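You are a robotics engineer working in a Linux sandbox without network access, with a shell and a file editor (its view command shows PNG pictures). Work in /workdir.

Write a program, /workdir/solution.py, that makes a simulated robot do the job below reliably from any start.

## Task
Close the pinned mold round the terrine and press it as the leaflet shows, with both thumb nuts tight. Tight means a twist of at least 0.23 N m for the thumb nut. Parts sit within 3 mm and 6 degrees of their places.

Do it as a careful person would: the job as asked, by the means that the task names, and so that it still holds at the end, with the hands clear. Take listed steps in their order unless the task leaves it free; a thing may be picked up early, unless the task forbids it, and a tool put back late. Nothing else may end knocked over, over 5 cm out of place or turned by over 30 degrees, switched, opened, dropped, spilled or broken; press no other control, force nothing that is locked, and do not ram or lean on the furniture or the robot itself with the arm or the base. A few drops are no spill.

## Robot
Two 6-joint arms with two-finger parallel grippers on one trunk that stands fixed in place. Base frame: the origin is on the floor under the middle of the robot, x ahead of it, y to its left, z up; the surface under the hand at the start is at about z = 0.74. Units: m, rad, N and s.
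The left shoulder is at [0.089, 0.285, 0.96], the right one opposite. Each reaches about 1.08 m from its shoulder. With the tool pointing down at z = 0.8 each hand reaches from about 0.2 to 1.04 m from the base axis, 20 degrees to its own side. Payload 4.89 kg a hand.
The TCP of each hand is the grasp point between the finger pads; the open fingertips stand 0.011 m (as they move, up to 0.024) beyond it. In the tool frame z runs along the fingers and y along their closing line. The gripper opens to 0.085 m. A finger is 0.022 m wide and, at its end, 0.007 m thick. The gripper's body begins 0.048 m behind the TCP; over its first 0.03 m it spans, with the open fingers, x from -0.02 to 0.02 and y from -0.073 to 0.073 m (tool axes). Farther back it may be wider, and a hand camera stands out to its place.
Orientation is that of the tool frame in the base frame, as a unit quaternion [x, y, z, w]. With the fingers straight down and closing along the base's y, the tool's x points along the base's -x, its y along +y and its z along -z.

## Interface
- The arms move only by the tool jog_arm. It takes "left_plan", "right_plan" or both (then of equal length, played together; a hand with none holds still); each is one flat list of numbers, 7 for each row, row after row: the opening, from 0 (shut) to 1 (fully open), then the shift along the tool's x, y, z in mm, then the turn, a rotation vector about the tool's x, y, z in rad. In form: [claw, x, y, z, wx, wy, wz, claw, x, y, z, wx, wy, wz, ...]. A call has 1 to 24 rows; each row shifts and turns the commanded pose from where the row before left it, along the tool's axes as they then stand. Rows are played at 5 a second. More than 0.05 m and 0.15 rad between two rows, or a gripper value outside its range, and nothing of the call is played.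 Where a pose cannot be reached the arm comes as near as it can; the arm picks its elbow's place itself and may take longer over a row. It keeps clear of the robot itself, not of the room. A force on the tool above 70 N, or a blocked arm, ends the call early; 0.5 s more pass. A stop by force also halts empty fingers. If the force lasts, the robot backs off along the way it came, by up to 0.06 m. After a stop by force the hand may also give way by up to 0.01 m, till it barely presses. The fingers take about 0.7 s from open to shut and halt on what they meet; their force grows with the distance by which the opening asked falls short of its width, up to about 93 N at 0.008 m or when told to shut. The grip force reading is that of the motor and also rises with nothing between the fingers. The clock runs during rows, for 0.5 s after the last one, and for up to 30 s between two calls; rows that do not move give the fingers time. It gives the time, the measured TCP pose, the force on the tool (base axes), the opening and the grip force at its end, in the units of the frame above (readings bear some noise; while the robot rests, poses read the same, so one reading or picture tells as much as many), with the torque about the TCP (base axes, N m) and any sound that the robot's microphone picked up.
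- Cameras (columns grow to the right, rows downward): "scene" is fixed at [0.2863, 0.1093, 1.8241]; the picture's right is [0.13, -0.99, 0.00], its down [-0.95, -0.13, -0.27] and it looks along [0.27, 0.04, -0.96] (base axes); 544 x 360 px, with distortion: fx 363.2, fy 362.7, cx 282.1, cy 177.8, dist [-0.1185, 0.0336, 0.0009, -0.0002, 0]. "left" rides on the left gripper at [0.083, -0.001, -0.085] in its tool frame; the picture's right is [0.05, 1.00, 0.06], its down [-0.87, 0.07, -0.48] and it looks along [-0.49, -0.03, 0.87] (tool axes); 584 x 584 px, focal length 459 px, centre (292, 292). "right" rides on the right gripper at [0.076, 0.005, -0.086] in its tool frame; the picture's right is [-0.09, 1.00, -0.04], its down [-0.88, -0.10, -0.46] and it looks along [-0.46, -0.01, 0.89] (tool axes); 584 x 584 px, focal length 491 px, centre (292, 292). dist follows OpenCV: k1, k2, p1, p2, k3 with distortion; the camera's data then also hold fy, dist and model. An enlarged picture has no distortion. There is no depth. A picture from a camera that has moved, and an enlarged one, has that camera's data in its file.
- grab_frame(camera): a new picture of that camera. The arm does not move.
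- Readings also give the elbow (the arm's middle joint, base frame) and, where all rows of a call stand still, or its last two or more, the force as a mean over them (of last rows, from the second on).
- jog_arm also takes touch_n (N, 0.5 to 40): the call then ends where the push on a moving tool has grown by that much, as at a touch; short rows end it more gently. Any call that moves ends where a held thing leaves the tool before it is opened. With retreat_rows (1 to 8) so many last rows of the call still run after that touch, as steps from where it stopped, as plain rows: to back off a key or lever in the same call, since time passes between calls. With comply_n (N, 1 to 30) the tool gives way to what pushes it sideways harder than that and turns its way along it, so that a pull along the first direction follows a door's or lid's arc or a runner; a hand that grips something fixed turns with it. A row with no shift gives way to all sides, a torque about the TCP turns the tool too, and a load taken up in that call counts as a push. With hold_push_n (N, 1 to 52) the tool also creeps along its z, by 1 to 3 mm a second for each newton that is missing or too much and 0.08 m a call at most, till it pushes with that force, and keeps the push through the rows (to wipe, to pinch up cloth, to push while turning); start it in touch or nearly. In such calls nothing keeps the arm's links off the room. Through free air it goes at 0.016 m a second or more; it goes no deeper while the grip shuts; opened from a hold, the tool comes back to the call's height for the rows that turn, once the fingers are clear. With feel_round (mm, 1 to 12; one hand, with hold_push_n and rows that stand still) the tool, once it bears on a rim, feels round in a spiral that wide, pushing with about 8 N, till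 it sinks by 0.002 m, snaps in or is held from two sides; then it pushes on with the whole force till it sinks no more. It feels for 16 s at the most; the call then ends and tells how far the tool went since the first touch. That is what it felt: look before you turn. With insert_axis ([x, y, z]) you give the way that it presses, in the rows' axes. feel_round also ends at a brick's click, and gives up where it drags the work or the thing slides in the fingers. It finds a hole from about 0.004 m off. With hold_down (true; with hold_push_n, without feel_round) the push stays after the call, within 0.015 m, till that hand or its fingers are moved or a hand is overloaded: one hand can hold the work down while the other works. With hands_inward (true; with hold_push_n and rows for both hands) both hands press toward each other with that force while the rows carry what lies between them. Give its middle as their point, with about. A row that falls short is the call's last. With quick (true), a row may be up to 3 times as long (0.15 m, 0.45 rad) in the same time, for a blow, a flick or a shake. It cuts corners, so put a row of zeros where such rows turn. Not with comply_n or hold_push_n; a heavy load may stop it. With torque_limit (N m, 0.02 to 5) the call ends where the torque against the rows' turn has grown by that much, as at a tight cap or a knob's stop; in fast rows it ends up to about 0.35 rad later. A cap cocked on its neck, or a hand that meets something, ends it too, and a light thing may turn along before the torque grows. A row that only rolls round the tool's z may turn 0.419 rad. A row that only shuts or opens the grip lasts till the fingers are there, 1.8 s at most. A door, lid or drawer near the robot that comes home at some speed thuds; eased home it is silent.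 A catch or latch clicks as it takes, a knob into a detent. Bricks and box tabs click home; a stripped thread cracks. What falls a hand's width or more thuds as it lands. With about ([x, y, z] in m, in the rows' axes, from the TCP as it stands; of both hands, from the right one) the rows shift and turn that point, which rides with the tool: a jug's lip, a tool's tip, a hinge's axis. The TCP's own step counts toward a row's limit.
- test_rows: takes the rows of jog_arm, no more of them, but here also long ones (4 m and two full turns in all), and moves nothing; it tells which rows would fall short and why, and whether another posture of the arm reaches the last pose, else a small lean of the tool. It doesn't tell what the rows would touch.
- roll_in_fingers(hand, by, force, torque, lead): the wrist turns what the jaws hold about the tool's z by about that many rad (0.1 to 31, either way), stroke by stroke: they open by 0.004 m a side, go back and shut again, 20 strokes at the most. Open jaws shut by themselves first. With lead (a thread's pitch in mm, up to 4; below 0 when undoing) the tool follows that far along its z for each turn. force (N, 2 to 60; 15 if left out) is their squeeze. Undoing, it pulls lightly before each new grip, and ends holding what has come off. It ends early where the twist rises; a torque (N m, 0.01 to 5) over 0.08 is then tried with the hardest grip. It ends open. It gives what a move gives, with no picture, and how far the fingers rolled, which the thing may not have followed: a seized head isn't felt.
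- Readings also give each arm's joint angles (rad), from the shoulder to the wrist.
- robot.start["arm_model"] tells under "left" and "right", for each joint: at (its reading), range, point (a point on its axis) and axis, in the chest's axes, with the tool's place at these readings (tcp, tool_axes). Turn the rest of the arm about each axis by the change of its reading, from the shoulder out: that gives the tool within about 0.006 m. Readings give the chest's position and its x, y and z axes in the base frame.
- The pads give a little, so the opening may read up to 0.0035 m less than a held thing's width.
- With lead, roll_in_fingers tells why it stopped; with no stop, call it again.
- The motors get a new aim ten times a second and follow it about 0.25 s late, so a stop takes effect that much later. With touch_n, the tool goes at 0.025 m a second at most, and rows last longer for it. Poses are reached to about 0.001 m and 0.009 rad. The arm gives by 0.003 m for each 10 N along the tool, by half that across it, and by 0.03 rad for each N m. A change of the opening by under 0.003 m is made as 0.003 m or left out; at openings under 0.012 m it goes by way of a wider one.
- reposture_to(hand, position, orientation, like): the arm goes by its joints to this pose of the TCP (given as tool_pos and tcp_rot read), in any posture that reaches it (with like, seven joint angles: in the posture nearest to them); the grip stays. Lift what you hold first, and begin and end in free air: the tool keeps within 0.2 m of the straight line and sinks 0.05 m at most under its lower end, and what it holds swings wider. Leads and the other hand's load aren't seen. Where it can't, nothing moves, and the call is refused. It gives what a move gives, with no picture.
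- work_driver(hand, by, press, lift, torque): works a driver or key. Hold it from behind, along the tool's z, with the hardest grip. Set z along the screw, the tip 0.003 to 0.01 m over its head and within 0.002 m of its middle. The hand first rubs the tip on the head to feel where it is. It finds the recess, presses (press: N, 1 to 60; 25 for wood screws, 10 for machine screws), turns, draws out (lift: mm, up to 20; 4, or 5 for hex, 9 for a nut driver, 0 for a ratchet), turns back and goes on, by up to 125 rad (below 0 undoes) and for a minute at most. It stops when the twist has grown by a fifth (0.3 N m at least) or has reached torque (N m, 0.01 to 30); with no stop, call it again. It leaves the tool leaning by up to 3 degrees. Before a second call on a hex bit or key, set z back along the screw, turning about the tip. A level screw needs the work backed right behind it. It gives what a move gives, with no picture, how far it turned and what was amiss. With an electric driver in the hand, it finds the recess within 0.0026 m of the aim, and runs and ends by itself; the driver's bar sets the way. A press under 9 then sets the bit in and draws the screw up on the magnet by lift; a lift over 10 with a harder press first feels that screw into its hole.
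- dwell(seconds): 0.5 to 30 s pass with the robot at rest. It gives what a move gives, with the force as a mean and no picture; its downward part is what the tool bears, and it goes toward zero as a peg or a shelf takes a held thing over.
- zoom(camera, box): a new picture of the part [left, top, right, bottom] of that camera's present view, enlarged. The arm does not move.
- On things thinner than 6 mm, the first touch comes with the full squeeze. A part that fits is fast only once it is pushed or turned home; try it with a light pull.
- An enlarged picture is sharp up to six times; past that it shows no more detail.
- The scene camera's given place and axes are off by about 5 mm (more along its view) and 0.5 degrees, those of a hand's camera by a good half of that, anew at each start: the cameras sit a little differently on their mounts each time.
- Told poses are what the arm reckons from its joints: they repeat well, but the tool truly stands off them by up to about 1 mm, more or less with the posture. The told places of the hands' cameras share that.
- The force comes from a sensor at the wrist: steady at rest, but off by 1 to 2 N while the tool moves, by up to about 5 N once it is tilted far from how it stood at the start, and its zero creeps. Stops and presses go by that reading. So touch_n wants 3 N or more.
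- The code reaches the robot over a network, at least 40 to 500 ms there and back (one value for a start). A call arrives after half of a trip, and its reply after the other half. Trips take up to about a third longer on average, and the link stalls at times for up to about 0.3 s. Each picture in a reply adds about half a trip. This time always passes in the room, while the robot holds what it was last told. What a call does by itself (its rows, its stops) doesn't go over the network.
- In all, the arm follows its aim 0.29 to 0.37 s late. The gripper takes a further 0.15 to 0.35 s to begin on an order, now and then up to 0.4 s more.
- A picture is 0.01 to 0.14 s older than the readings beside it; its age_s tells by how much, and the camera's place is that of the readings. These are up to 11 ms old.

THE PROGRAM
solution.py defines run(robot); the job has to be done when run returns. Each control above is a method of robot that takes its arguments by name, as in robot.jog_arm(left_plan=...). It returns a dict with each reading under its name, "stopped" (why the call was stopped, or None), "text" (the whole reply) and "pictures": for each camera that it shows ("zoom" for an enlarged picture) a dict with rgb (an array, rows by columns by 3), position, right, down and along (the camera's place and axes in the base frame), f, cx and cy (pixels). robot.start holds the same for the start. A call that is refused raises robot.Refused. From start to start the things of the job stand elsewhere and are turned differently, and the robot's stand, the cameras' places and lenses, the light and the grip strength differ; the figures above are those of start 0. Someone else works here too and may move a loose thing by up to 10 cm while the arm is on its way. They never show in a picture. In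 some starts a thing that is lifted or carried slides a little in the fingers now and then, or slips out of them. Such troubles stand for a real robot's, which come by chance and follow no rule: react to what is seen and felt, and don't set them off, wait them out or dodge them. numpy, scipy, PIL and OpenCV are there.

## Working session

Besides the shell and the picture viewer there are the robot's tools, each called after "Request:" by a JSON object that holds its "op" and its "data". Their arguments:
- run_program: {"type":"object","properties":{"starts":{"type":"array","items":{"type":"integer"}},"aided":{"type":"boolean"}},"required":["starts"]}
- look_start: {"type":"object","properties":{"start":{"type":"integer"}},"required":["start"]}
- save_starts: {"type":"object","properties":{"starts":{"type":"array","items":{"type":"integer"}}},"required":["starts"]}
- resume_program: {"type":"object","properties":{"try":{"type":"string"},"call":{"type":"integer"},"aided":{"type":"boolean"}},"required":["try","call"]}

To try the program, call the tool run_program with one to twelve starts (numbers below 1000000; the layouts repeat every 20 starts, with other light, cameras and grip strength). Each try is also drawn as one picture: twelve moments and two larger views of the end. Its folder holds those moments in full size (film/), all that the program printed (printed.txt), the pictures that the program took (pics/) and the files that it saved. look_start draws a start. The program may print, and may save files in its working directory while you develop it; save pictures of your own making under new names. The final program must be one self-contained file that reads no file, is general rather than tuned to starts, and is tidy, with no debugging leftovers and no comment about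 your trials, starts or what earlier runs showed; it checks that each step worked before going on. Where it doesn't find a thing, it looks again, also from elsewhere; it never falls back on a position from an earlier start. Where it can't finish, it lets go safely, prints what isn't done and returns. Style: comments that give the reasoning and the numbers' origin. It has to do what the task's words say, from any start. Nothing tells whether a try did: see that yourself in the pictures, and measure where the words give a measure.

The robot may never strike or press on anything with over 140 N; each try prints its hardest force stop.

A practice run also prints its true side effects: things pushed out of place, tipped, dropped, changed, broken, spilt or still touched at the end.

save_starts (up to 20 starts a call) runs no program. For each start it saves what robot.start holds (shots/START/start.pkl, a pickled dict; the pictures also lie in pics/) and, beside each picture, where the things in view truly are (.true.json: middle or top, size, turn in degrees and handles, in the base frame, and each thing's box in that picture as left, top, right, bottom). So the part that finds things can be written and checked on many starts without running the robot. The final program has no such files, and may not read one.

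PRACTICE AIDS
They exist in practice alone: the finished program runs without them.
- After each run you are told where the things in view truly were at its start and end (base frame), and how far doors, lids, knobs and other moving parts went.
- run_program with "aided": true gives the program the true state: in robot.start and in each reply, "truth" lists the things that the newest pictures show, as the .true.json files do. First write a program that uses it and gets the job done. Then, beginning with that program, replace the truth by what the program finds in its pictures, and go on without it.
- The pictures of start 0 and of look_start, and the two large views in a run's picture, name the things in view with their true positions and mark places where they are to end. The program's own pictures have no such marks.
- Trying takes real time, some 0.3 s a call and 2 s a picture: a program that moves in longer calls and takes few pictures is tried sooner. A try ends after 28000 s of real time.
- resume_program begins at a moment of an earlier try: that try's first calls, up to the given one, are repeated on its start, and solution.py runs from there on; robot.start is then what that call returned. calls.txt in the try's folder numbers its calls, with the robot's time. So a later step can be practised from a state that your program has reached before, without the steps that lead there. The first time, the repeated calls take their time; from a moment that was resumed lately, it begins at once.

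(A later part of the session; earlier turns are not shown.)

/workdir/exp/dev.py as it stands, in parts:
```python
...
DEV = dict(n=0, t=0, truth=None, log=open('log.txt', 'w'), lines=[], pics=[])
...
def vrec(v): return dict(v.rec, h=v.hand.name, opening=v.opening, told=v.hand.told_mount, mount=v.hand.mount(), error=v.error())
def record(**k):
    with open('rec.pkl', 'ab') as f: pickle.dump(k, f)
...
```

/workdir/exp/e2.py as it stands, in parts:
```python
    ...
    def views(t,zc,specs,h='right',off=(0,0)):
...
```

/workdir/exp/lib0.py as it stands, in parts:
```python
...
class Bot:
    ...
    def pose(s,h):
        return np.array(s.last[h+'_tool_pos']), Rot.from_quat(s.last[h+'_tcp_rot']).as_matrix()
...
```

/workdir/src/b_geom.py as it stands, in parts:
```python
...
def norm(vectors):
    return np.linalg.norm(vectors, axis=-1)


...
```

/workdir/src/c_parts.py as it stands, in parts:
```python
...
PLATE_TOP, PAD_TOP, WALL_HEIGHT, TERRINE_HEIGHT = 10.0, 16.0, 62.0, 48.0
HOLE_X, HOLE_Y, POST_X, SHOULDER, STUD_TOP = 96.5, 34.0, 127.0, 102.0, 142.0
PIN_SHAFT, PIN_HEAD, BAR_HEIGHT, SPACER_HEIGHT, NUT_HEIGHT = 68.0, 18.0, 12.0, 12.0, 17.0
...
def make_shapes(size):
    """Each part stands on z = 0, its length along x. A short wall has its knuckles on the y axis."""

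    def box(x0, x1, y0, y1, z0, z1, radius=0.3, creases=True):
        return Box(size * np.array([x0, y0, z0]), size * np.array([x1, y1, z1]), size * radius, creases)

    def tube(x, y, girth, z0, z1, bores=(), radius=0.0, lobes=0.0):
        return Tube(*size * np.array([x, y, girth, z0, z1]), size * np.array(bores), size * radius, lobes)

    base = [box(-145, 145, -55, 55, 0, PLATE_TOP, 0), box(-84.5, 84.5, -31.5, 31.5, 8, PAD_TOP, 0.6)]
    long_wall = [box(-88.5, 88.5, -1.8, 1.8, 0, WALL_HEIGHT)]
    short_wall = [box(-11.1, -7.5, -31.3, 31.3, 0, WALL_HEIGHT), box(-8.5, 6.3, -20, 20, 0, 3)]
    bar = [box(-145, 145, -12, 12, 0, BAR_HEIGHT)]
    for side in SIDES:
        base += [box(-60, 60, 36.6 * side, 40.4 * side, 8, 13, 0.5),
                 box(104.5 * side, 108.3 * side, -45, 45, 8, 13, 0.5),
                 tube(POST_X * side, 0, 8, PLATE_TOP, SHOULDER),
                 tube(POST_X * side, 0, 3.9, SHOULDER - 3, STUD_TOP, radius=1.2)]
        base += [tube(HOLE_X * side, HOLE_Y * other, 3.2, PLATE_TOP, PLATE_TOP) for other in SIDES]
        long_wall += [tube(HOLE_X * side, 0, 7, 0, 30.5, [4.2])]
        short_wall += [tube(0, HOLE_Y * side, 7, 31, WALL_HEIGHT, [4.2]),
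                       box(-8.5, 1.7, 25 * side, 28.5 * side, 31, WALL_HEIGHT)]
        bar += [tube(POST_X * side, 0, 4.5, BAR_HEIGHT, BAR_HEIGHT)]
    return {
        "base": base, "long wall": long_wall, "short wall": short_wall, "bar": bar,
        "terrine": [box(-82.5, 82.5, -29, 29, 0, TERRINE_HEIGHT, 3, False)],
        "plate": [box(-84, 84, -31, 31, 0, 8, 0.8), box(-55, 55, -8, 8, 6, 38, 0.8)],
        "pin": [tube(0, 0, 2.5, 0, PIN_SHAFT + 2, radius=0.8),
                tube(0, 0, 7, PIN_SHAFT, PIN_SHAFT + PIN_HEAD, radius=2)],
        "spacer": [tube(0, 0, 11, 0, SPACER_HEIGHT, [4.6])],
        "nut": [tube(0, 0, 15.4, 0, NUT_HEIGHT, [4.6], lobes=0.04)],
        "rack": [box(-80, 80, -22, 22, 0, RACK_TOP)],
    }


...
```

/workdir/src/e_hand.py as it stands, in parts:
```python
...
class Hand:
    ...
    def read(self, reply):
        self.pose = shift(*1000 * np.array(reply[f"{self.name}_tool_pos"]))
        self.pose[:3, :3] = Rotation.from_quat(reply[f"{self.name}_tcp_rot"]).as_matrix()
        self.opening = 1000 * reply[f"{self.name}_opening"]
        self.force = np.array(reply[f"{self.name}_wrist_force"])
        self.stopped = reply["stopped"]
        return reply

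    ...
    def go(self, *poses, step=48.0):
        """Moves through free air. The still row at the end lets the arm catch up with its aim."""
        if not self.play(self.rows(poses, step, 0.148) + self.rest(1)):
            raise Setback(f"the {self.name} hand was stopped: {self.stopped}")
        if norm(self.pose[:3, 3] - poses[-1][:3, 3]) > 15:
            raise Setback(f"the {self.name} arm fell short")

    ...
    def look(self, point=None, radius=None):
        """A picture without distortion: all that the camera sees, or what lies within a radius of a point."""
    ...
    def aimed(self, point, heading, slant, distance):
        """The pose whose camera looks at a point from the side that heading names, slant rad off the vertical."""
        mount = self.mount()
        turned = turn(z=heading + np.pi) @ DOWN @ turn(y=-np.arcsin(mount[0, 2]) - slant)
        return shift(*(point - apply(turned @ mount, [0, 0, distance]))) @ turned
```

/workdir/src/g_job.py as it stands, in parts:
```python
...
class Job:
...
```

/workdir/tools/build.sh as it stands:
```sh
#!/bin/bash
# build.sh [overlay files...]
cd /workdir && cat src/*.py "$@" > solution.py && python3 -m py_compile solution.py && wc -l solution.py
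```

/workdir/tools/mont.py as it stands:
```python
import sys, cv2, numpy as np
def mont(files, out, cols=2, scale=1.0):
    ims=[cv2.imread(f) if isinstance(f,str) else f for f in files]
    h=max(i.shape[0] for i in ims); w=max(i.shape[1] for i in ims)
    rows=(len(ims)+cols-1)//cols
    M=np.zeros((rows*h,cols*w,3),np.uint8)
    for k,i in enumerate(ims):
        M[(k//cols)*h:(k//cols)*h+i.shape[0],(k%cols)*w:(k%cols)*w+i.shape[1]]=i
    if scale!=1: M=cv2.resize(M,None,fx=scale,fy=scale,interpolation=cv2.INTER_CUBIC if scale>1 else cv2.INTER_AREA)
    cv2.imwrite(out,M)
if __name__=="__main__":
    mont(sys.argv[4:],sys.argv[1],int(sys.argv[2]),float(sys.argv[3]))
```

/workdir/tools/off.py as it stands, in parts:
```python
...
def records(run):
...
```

```bash
cd /workdir
python3 - <<'EOF'
p='/workdir/src/c_parts.py'; s=open(p).read()
for a,b in [("0, PLATE_TOP, 0), box(-84.5, 84.5, -31.5, 31.5, 8, PAD_TOP, 0.6)]","0, 9.6, 0), box(-84.5, 84.5, -31.5, 31.5, 8, PAD_TOP, 0.6)]"),
("box(-88.5, 88.5, -1.8, 1.8, 0, WALL_HEIGHT)","box(-88.9, 88.9, -1.8, 1.8, 0, WALL_HEIGHT, 0)"),
("box(-145, 145, -12, 12, 0, BAR_HEIGHT)","box(-145, 145, -12, 12, 0, BAR_HEIGHT, 1.2)"),
("box(-60, 60, 36.6 * side, 40.4 * side, 8, 13, 0.5)","box(-60, 60, 37 * side, 40.4 * side, 8, 13.5, 0)"),
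("-45, 45, 8, 13, 0.5)","-45, 45, 8, 13.5, 0)"),
("tube(POST_X * side, 0, 8, PLATE_TOP, SHOULDER)","tube(POST_X * side, 0, 7.9, PLATE_TOP, SHOULDER)"),
("tube(POST_X * side, 0, 4.5, BAR_HEIGHT","tube(POST_X * side, 0, 4.4, BAR_HEIGHT"),
("TERRINE_HEIGHT, 3, False","TERRINE_HEIGHT, 3.7, False"),
("6, 38, 0.8)","6, 38, 1.5)"),
("PIN_SHAFT + PIN_HEAD, radius=2)","PIN_SHAFT + PIN_HEAD, radius=1.6)"),("tube(0, 0, 7, PIN_SHAFT,","tube(0, 0, 6.9, PIN_SHAFT - 0.5,"),
("[tube(0, 0, 15.4, 0, NUT_HEIGHT, [4.6], lobes=0.04)]","[tube(0, 0, 16, 6, NUT_HEIGHT, [4.5], lobes=0.055), tube(0, 0, 8.5, 0, 8)]")]:
    assert a in s,a
    s=s.replace(a,b)
open(p,'w').write(s)
EOF
cd tools && python3 - <<'EOF'
from off import *
r=records('011_start4')[0]
mont([cv2.imread(v['file']) for v in r['views']],'/workdir/v/a.png',6,.5)
print(sorted({t['name'] for t in r['truth']}))
print([ (t['name'],t['centre'],t['size'],t['yaw']) for t in r['truth'] if t['name'] in('terrine leaflet','curing salt tin','small yellow board')])
EOF
```

```text
['long mold wall', 'mold pin', 'pork terrine', 'press bar', 'press spacer', 'pressing plate', 'short mold wall', 'terrine press base', 'thumb nut']
[]
```

View /workdir/v/a.png

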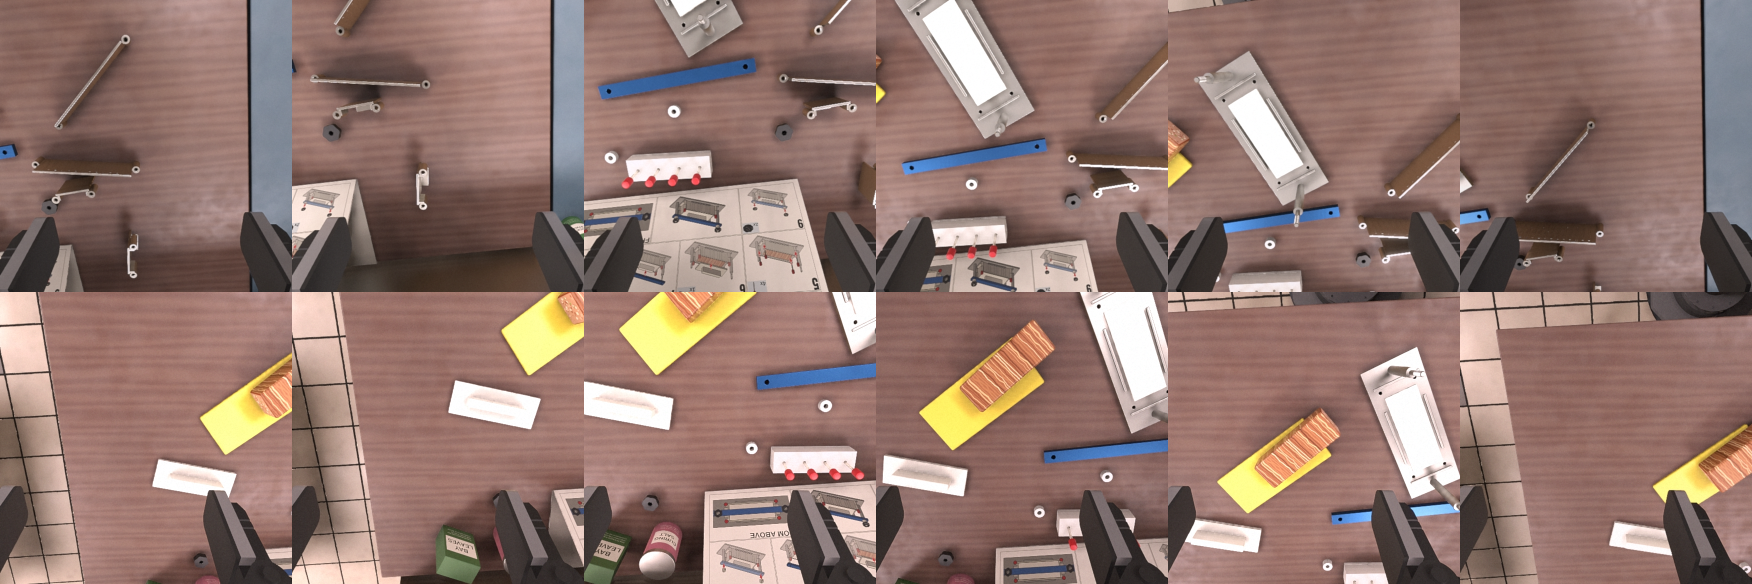

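```bash
cd /workdir && cat > exp/sv.py <<'EOF'

def assemble(self):
    T = self.robot.start['truth']; views = []
    def at(h, x, y): return h.aimed(np.array([x, y * h.side, 1210.]), -h.side * np.pi / 2, 0, 0)
    for h in sorted(self.hands, key=lambda h: -h.side * h.pose[1, 3]): h.go(at(h, 420, 420))
    for h in self.hands:
        for x, y in ((620, 420), (820, 420), (820, 140), (620, 140), (420, 140), (420, 420)):
            for d in (0, 35):
                h.go(at(h, x - d, y + d - 17)); views.append(h.look())
                T = T + [t for t in DEV['truth'] if all(norm(np.array(t['centre']) - u['centre']) > 0.004 for u in T)]
    record(tag='survey', views=[vrec(v) for v in views], truth=T)
Job.assemble = assemble
EOF
tools/build.sh exp/dev.py exp/sv.py; python3 - <<'EOF'
import pickle
for st in range(20,40):
    S=pickle.load(open(f'/workdir/data/{st}.pkl','rb'))['start']; print(st,S['left_tool_pos'],S['right_tool_pos'],[round(S['pictures'][h]['f']) for h in('left','right')],end=' | ' if st%2==0 else '\n')
EOF
```

```text
1032 solution.py
20 [0.6025, 0.4216, 1.013] [0.5569, -0.0611, 1.0153] [569, 530] | 21 [0.5338, 0.1721, 1.1027] [0.5098, -0.2332, 1.0432] [512, 514]
22 [0.5614, 0.1985, 1.0749] [0.5781, -0.3174, 1.0852] [511, 528] | 23 [0.6075, 0.4361, 1.0343] [0.5364, -0.1622, 0.999] [472, 491]
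24 [0.5735, 0.2215, 1.009] [0.5231, -0.2016, 0.9884] [538, 563] | 25 [0.5787, 0.1472, 1.0793] [0.5182, -0.2132, 1.0786] [467, 457]
26 [0.6032, 0.2688, 1.0977] [0.573, -0.2164, 1.0293] [484, 455] | 27 [0.587, 0.3326, 1.0357] [0.5384, -0.1557, 1.0362] [462, 482]
28 [0.5864, 0.2431, 1.0575] [0.6285, -0.2331, 0.9956] [489, 510] | 29 [0.5574, 0.2791, 0.9974] [0.5894, -0.2043, 1.004] [529, 486]
30 [0.5348, 0.1677, 1.0719] [0.6258, -0.2986, 1.0332] [497, 476] | 31 [0.6075, 0.3691, 1.0862] [0.5943, -0.2381, 1.0865] [549, 480]
32 [0.5289, 0.1845, 1.0884] [0.5648, -0.2247, 1.0933] [499, 532] | 33 [0.6447, 0.2626, 1.0483] [0.6551, -0.3596, 1.0733] [543, 527]
34 [0.7012, 0.2478, 0.983] [0.5594, -0.2587, 1.0231] [535, 489] | 35 [0.6207, 0.3563, 1.0193] [0.5412, -0.1453, 1.0717] [542, 554]
36 [0.4942, 0.4666, 1.0915] [0.5598, -0.0414, 1.0583] [566, 548] | 37 [0.5969, 0.28, 1.0173] [0.6179, -0.3364, 1.0518] [560, 558]
38 [0.6353, 0.336, 1.0833] [0.6881, -0.3094, 1.0035] [503, 554] | 39 [0.6692, 0.2507, 0.9831] [0.5491, -0.2567, 1.0865] [522, 539]
```

Request:
{"op": "run_program", "data": {"starts": [20,22,25,26,27,28], "aided": true}}

```text
start 20: the program ran to its end; ended at 64 s after 50 calls; force stops 0; side effects: none; picture: runs/013_start20/film.png
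truly, at the start (base frame, m): terrine press base middle [0.47, 0.104, 0.814], turned -139.0 degrees; pork terrine middle [0.623, -0.177, 0.77], turned 174.0 degrees; long mold wall middle [0.57, 0.409, 0.772], turned -79.0 degrees; long mold wall middle [0.609, 0.431, 0.772], turned -79.0 degrees; short mold wall middle [0.766, 0.391, 0.772], turned -98.0 degrees; short mold wall middle [0.501, 0.404, 0.772], turned -146.0 degrees; mold pin middle [0.825, 0.207, 0.791], turned -88.0 degrees; mold pin middle [0.827, 0.165, 0.791], turned -88.0 degrees; mold pin middle [0.829, 0.123, 0.791], turned -88.0 degrees; mold pin middle [0.831, 0.081, 0.791], turned -88.0 degrees; pressing plate middle [0.819, -0.198, 0.76], turned -78.0 degrees; press bar middle [0.717, 0.192, 0.746], turned -87.0 degrees; press spacer middle [0.777, -0.032, 0.746], turned 130.0 degrees; press spacer middle [0.949, -0.171, 0.746], turned -94.0 degrees; thumb nut middle [0.718, -0.071, 0.749], turned -112.0 degrees; thumb nut middle [0.8, 0.435, 0.749], turned -102.0 degrees
truly, at the end (base frame, m): terrine press base middle [0.47, 0.104, 0.814], turned -139.0 degrees; pork terrine middle [0.623, -0.177, 0.77], turned 174.0 degrees; long mold wall middle [0.57, 0.409, 0.772], turned -79.0 degrees; long mold wall middle [0.609, 0.431, 0.772], turned -79.0 degrees; short mold wall middle [0.766, 0.391, 0.772], turned -98.0 degrees; short mold wall middle [0.501, 0.404, 0.772], turned -146.0 degrees; mold pin middle [0.825, 0.207, 0.791], turned -88.0 degrees; mold pin middle [0.827, 0.165, 0.791], turned -88.0 degrees; mold pin middle [0.829, 0.123, 0.791], turned -88.0 degrees; mold pin middle [0.831, 0.081, 0.791], turned -88.0 degrees; pressing plate middle [0.819, -0.198, 0.76],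 turned -78.0 degrees; press bar middle [0.717, 0.192, 0.746], turned -87.0 degrees; press spacer middle [0.777, -0.032, 0.746], turned 130.0 degrees; press spacer middle [0.949, -0.171, 0.746], turned -94.0 degrees; thumb nut middle [0.718, -0.071, 0.749], turned -112.0 degrees; thumb nut middle [0.8, 0.435, 0.749], turned -102.0 degrees
time 63.5 calls 50

start 22: the program ran to its end; ended at 54 s after 50 calls; force stops 0; side effects: none; picture: runs/013_start22/film.png
truly, at the start (base frame, m): terrine press base middle [0.493, -0.095, 0.815], turned -104.0 degrees; pork terrine middle [0.554, -0.38, 0.77], turned -68.0 degrees; long mold wall middle [0.563, 0.183, 0.776], turned -73.0 degrees; long mold wall middle [0.713, 0.174, 0.776], turned -106.0 degrees; short mold wall middle [0.993, 0.097, 0.776], turned -170.0 degrees; short mold wall middle [0.732, -0.009, 0.776], turned 60.0 degrees; mold pin middle [0.901, -0.092, 0.794], turned -121.0 degrees; mold pin middle [0.881, -0.124, 0.794], turned -121.0 degrees; mold pin middle [0.861, -0.157, 0.794], turned -121.0 degrees; mold pin middle [0.842, -0.189, 0.794], turned -121.0 degrees; pressing plate middle [0.823, -0.518, 0.765], turned 109.0 degrees; press bar middle [0.788, -0.138, 0.752], turned -106.0 degrees; press spacer middle [0.708, -0.139, 0.752], turned -31.0 degrees; press spacer middle [0.746, 0.099, 0.752], turned 19.0 degrees; thumb nut middle [0.651, -0.175, 0.755], turned -138.0 degrees; thumb nut middle [0.746, 0.146, 0.755], turned 6.0 degrees
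truly, at the end (base frame, m): terrine press base middle [0.493, -0.095, 0.815], turned -104.0 degrees; pork terrine middle [0.554, -0.38, 0.77], turned -68.0 degrees; long mold wall middle [0.563, 0.183, 0.776], turned -73.0 degrees; long mold wall middle [0.713, 0.174, 0.776], turned -106.0 degrees; short mold wall middle [0.993, 0.097, 0.776], turned -170.0 degrees; short mold wall middle [0.732, -0.009, 0.776], turned 60.0 degrees; mold pin middle [0.901, -0.092, 0.794], turned -121.0 degrees; mold pin middle [0.861, -0.157, 0.794], turned -121.0 degrees; mold pin middle [0.842, -0.189, 0.794], turned -121.0 degrees; pressing plate middle [0.823, -0.518, 0.765], turned 109.0 degrees; press bar middle [0.788, -0.138, 0.752], turned -106.0 degrees; press spacer middle [0.708, -0.139, 0.752], turned -31.0 degrees; press spacer middle [0.746, 0.099, 0.752], turned 19.0 degrees; thumb nut middle [0.651, -0.175, 0.755], turned -138.0 degrees; thumb nut middle [0.746, 0.146, 0.755], turned 6.0 degrees; small yellow board middle [0.658, -0.426, 0.751], turned -92.0 degrees
time 53.5 calls 50

start 25: the program ran to its end; ended at 67 s after 50 calls; force stops 0; side effects: none; picture: runs/013_start25/film.png
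truly, at the start (base frame, m): terrine press base middle [0.46, -0.04, 0.802], turned 90.0 degrees; pork terrine middle [0.421, -0.412, 0.763], turned -18.0 degrees; long mold wall middle [0.419, 0.31, 0.764], turned -81.0 degrees; long mold wall middle [0.547, 0.228, 0.764], turned -86.0 degrees; short mold wall middle [0.706, 0.172, 0.764], turned -85.0 degrees; short mold wall middle [0.656, 0.245, 0.764], turned -68.0 degrees; mold pin middle [0.759, 0.066, 0.781], turned -96.0 degrees; mold pin middle [0.755, 0.028, 0.781], turned -96.0 degrees; mold pin middle [0.749, -0.01, 0.781], turned -96.0 degrees; mold pin middle [0.747, -0.048, 0.781], turned -96.0 degrees; pressing plate middle [0.631, -0.343, 0.752], turned -98.0 degrees; press bar middle [0.685, -0.043, 0.74], turned -84.0 degrees; press spacer middle [0.557, -0.122, 0.74], turned -121.0 degrees; press spacer middle [0.834, 0.231, 0.74], turned -19.0 degrees; thumb nut middle [0.725, -0.261, 0.742], turned 65.0 degrees; thumb nut middle [0.78, -0.4, 0.742], turned 81.0 degrees
truly, at the end (base frame, m): terrine press base middle [0.46, -0.04, 0.802], turned 90.0 degrees; pork terrine middle [0.421, -0.412, 0.763], turned -18.0 degrees; long mold wall middle [0.419, 0.31, 0.764], turned -81.0 degrees; long mold wall middle [0.547, 0.228, 0.764], turned -86.0 degrees; short mold wall middle [0.706, 0.172, 0.764], turned -85.0 degrees; short mold wall middle [0.656, 0.245, 0.764], turned -68.0 degrees; mold pin middle [0.759, 0.066, 0.781], turned -96.0 degrees; mold pin middle [0.755, 0.028, 0.781], turned -96.0 degrees; mold pin middle [0.749, -0.01, 0.781], turned -96.0 degrees; mold pin middle [0.747, -0.048, 0.781], turned -96.0 degrees; pressing plate middle [0.631, -0.343, 0.752], turned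 -98.0 degrees; press bar middle [0.685, -0.043, 0.74], turned -84.0 degrees; press spacer middle [0.557, -0.122, 0.74], turned -121.0 degrees; press spacer middle [0.834, 0.231, 0.74], turned -19.0 degrees; thumb nut middle [0.725, -0.261, 0.742], turned 65.0 degrees; thumb nut middle [0.78, -0.4, 0.742], turned 81.0 degrees
time 66.7 calls 50

start 26: the program ran to its end; ended at 72 s after 50 calls; force stops 0; side effects: none; picture: runs/013_start26/film.png
truly, at the start (base frame, m): terrine press base middle [0.559, -0.058, 0.817], turned -87.0 degrees; pork terrine middle [0.799, -0.429, 0.769], turned -174.0 degrees; long mold wall middle [0.519, 0.242, 0.776], turned -86.0 degrees; long mold wall middle [0.615, 0.226, 0.776], turned -98.0 degrees; short mold wall middle [0.692, 0.32, 0.776], turned 151.0 degrees; short mold wall middle [0.34, -0.007, 0.776], turned 136.0 degrees; mold pin middle [0.75, -0.03, 0.795], turned -91.0 degrees; mold pin middle [0.75, -0.072, 0.795], turned -91.0 degrees; mold pin middle [0.749, -0.113, 0.795], turned -91.0 degrees; mold pin middle [0.749, -0.155, 0.795], turned -91.0 degrees; pressing plate middle [0.653, -0.405, 0.764], turned 83.0 degrees; press bar middle [0.692, 0.01, 0.75], turned -101.0 degrees; press spacer middle [0.827, -0.315, 0.75], turned -82.0 degrees; press spacer middle [0.75, 0.018, 0.75], turned 82.0 degrees; thumb nut middle [0.727, -0.246, 0.753], turned -13.0 degrees; thumb nut middle [0.803, 0.242, 0.753], turned -21.0 degrees
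truly, at the end (base frame, m): terrine press base middle [0.559, -0.058, 0.817], turned -87.0 degrees; pork terrine middle [0.799, -0.429, 0.769], turned -174.0 degrees; long mold wall middle [0.519, 0.242, 0.776], turned -86.0 degrees; long mold wall middle [0.615, 0.226, 0.776], turned -98.0 degrees; short mold wall middle [0.692, 0.32, 0.776], turned 151.0 degrees; short mold wall middle [0.34, -0.007, 0.776], turned 136.0 degrees; mold pin middle [0.75, -0.03, 0.795], turned -91.0 degrees; mold pin middle [0.75, -0.072, 0.795], turned -91.0 degrees; mold pin middle [0.749, -0.113, 0.795], turned -91.0 degrees; mold pin middle [0.749, -0.155, 0.795], turned -91.0 degrees; pressing plate middle [0.653, -0.405, 0.764], turned 83.0 degrees; press bar middle [0.692, 0.01, 0.75], turned -101.0 degrees; press spacer middle [0.827, -0.315, 0.75], turned -82.0 degrees; press spacer middle [0.75, 0.018, 0.75], turned 82.0 degrees; thumb nut middle [0.727, -0.246, 0.753], turned -13.0 degrees; thumb nut middle [0.803, 0.242, 0.753], turned -21.0 degrees
time 71.6 calls 50

start 27: the program ran to its end; ended at 54 s after 50 calls; force stops 0; side effects: none; picture: runs/013_start27/film.png
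truly, at the start (base frame, m): terrine press base middle [0.478, 0.06, 0.807], turned 169.0 degrees; pork terrine middle [0.574, -0.195, 0.765], turned -139.0 degrees; long mold wall middle [0.577, 0.282, 0.765], turned -97.0 degrees; long mold wall middle [0.629, 0.35, 0.765], turned -76.0 degrees; short mold wall middle [0.401, 0.244, 0.765], turned -7.0 degrees; short mold wall middle [0.755, 0.29, 0.765], turned -53.0 degrees; mold pin middle [0.793, 0.088, 0.784], turned -91.0 degrees; mold pin middle [0.791, 0.045, 0.784], turned -91.0 degrees; mold pin middle [0.79, 0.003, 0.784], turned -91.0 degrees; mold pin middle [0.789, -0.039, 0.784], turned -91.0 degrees; pressing plate middle [0.757, -0.281, 0.752], turned -97.0 degrees; press bar middle [0.696, -0.004, 0.739], turned -74.0 degrees; press spacer middle [0.702, 0.234, 0.739], turned 15.0 degrees; press spacer middle [0.796, -0.166, 0.739], turned 175.0 degrees; thumb nut middle [0.826, 0.344, 0.741], turned -143.0 degrees; thumb nut middle [0.904, -0.32, 0.741], turned -118.0 degrees
truly, at the end (base frame, m): terrine press base middle [0.478, 0.06, 0.807], turned 169.0 degrees; pork terrine middle [0.574, -0.195, 0.765], turned -139.0 degrees; long mold wall middle [0.577, 0.282, 0.765], turned -97.0 degrees; long mold wall middle [0.629, 0.35, 0.765], turned -76.0 degrees; short mold wall middle [0.401, 0.244, 0.765], turned -7.0 degrees; short mold wall middle [0.755, 0.29, 0.765], turned -53.0 degrees; mold pin middle [0.793, 0.088, 0.784], turned -91.0 degrees; mold pin middle [0.791, 0.045, 0.784], turned -91.0 degrees; mold pin middle [0.79, 0.003, 0.784], turned -91.0 degrees; mold pin middle [0.789, -0.039, 0.784], turned -91.0 degrees; pressing plate middle [0.757, -0.281, 0.752], turned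 -97.0 degrees; press bar middle [0.696, -0.004, 0.739], turned -74.0 degrees; press spacer middle [0.702, 0.234, 0.739], turned 15.0 degrees; press spacer middle [0.796, -0.166, 0.739], turned 175.0 degrees; thumb nut middle [0.826, 0.344, 0.741], turned -143.0 degrees; thumb nut middle [0.904, -0.32, 0.741], turned -118.0 degrees
time 53.5 calls 50

start 28: the program ran to its end; ended at 55 s after 50 calls; force stops 0; side effects: none; picture: runs/013_start28/film.png
truly, at the start (base frame, m): terrine press base middle [0.482, -0.021, 0.819], turned -28.0 degrees; pork terrine middle [0.394, -0.312, 0.775], turned -20.0 degrees; long mold wall middle [0.572, 0.304, 0.777], turned -102.0 degrees; long mold wall middle [0.639, 0.298, 0.777], turned -109.0 degrees; short mold wall middle [0.433, 0.179, 0.777], turned 180.0 degrees; short mold wall middle [0.745, 0.382, 0.777], turned -70.0 degrees; mold pin middle [0.772, -0.036, 0.796], turned -106.0 degrees; mold pin middle [0.761, -0.078, 0.796], turned -106.0 degrees; mold pin middle [0.748, -0.117, 0.796], turned -106.0 degrees; mold pin middle [0.737, -0.158, 0.796], turned -106.0 degrees; pressing plate middle [0.67, -0.305, 0.764], turned -95.0 degrees; press bar middle [0.681, 0.026, 0.751], turned -93.0 degrees; press spacer middle [0.724, 0.281, 0.751], turned -136.0 degrees; press spacer middle [0.79, 0.091, 0.751], turned 40.0 degrees; thumb nut middle [0.863, 0.293, 0.753], turned 83.0 degrees; thumb nut middle [0.77, -0.269, 0.753], turned -125.0 degrees
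truly, at the end (base frame, m): terrine press base middle [0.482, -0.021, 0.819], turned -28.0 degrees; pork terrine middle [0.394, -0.312, 0.775], turned -20.0 degrees; long mold wall middle [0.572, 0.304, 0.777], turned -102.0 degrees; long mold wall middle [0.639, 0.298, 0.777], turned -109.0 degrees; short mold wall middle [0.433, 0.179, 0.777], turned 180.0 degrees; short mold wall middle [0.745, 0.382, 0.777], turned -70.0 degrees; mold pin middle [0.772, -0.036, 0.796], turned -106.0 degrees; mold pin middle [0.761, -0.078, 0.796], turned -106.0 degrees; mold pin middle [0.748, -0.117, 0.796], turned -106.0 degrees; mold pin middle [0.737, -0.158, 0.796], turned -106.0 degrees; pressing plate middle [0.67, -0.305, 0.764], turned -95.0 degrees; press bar middle [0.681, 0.026, 0.751], turned -93.0 degrees; press spacer middle [0.724, 0.281, 0.751], turned -136.0 degrees; press spacer middle [0.79, 0.091, 0.751], turned 40.0 degrees; thumb nut middle [0.863, 0.293, 0.753], turned 83.0 degrees; thumb nut middle [0.77, -0.269, 0.753], turned -125.0 degrees
time 54.8 calls 50
```

```bash
cd /workdir && ls -la . src exp tools && wc -l src/*.py exp/*.py tools/*
```

```text
.:
total 104
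drwxr-xr-x 12 agent agent  4096 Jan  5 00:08 .
drwxr-xr-x 22 root  root   4096 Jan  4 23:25 ..
drwxr-xr-x  2 agent agent  4096 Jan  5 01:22 __pycache__
drwxr-xr-x  2 agent agent  4096 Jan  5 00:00 data
drwxr-xr-x  2 agent agent  4096 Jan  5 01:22 exp
drwxr-xr-x  2 agent agent  4096 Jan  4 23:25 pics
drwxr-xr-x 40 agent agent  4096 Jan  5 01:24 runs
drwxr-xr-x 22 agent agent  4096 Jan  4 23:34 shots
-rw-r--r--  1 agent agent 52561 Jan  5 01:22 solution.py
drwxr-xr-x  2 agent agent  4096 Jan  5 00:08 src
drwxr-xr-x  3 agent agent  4096 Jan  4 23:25 start0
drwxr-xr-x  2 agent agent  4096 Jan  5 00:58 tools
drwxr-xr-x  2 agent agent  4096 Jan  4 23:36 v

exp:
total 52
drwxr-xr-x  2 agent agent 4096 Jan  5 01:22 .
drwxr-xr-x 12 agent agent 4096 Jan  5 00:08 ..
-rw-r--r--  1 agent agent 8220 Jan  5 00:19 dev.py
-rw-r--r--  1 agent agent 1206 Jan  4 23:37 e1.py
-rw-r--r--  1 agent agent 2244 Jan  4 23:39 e2.py
-rw-r--r--  1 agent agent 1099 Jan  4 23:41 e3.py
-rw-r--r--  1 agent agent 1610 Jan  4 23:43 e4.py
-rw-r--r--  1 agent agent 2073 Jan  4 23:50 e5.py
-rw-r--r--  1 agent agent 2234 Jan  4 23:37 lib0.py
-rw-r--r--  1 agent agent  681 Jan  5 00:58 nut1.py
-rw-r--r--  1 agent agent  686 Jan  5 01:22 sv.py

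src:
total 68
drwxr-xr-x  2 agent agent  4096 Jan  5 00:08 .
drwxr-xr-x 12 agent agent  4096 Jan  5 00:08 ..
-rw-r--r--  1 agent agent   182 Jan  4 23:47 a_head.py
-rw-r--r--  1 agent agent  5958 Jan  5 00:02 b_geom.py
-rw-r--r--  1 agent agent  5579 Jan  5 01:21 c_parts.py
-rw-r--r--  1 agent agent  9117 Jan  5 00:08 d_vision.py
-rw-r--r--  1 agent agent  6388 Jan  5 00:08 e_hand.py
-rw-r--r--  1 agent agent 16431 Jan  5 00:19 g_job.py

tools:
total 84
drwxr-xr-x  2 agent agent 4096 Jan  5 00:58 .
drwxr-xr-x 12 agent agent 4096 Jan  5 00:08 ..
-rwxr-xr-x  1 agent agent  147 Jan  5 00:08 build.sh
-rw-r--r--  1 agent agent 1287 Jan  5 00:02 cal1.py
-rw-r--r--  1 agent agent 1567 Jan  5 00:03 cal2.py
-rw-r--r--  1 agent agent 2073 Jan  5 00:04 cal3.py
-rw-r--r--  1 agent agent  384 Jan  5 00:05 cal4.py
-rw-r--r--  1 agent agent 1363 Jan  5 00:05 cal5.py
-rwxr-xr-x  1 agent agent  405 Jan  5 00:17 lg.sh
-rw-r--r--  1 agent agent 5239 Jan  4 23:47 meas.py
-rw-r--r--  1 agent agent 1435 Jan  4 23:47 meas1.py
-rw-r--r--  1 agent agent 2072 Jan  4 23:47 meas2.py
-rw-r--r--  1 agent agent  628 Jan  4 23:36 mont.py
-rw-r--r--  1 agent agent 1806 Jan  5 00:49 off.py
-rw-r--r--  1 agent agent  551 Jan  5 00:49 t1.py
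-rw-r--r--  1 agent agent  619 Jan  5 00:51 t2.py
-rw-r--r--  1 agent agent  744 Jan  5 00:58 t3.py
-rw-r--r--  1 agent agent  876 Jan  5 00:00 topview.py
-rw-r--r--  1 agent agent  301 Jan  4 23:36 truth.py
-rw-r--r--  1 agent agent 3833 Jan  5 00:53 tune.py
    8 src/a_head.py
  138 src/b_geom.py
  111 src/c_parts.py
  180 src/d_vision.py
  131 src/e_hand.py
  322 src/g_job.py
  130 exp/dev.py
   21 exp/e1.py
   35 exp/e2.py
   18 exp/e3.py
   35 exp/e4.py
   34 exp/e5.py
   45 exp/lib0.py
   13 exp/nut1.py
   12 exp/sv.py
    3 tools/build.sh
   21 tools/cal1.py
   26 tools/cal2.py
   33 tools/cal3.py
    5 tools/cal4.py
   25 tools/cal5.py
    3 tools/lg.sh
   95 tools/meas.py
   15 tools/meas1.py
   28 tools/meas2.py
   12 tools/mont.py
   34 tools/off.py
   10 tools/t1.py
   12 tools/t2.py
   13 tools/t3.py
   15 tools/topview.py
    7 tools/truth.py
   53 tools/tune.py
 1643 total
```

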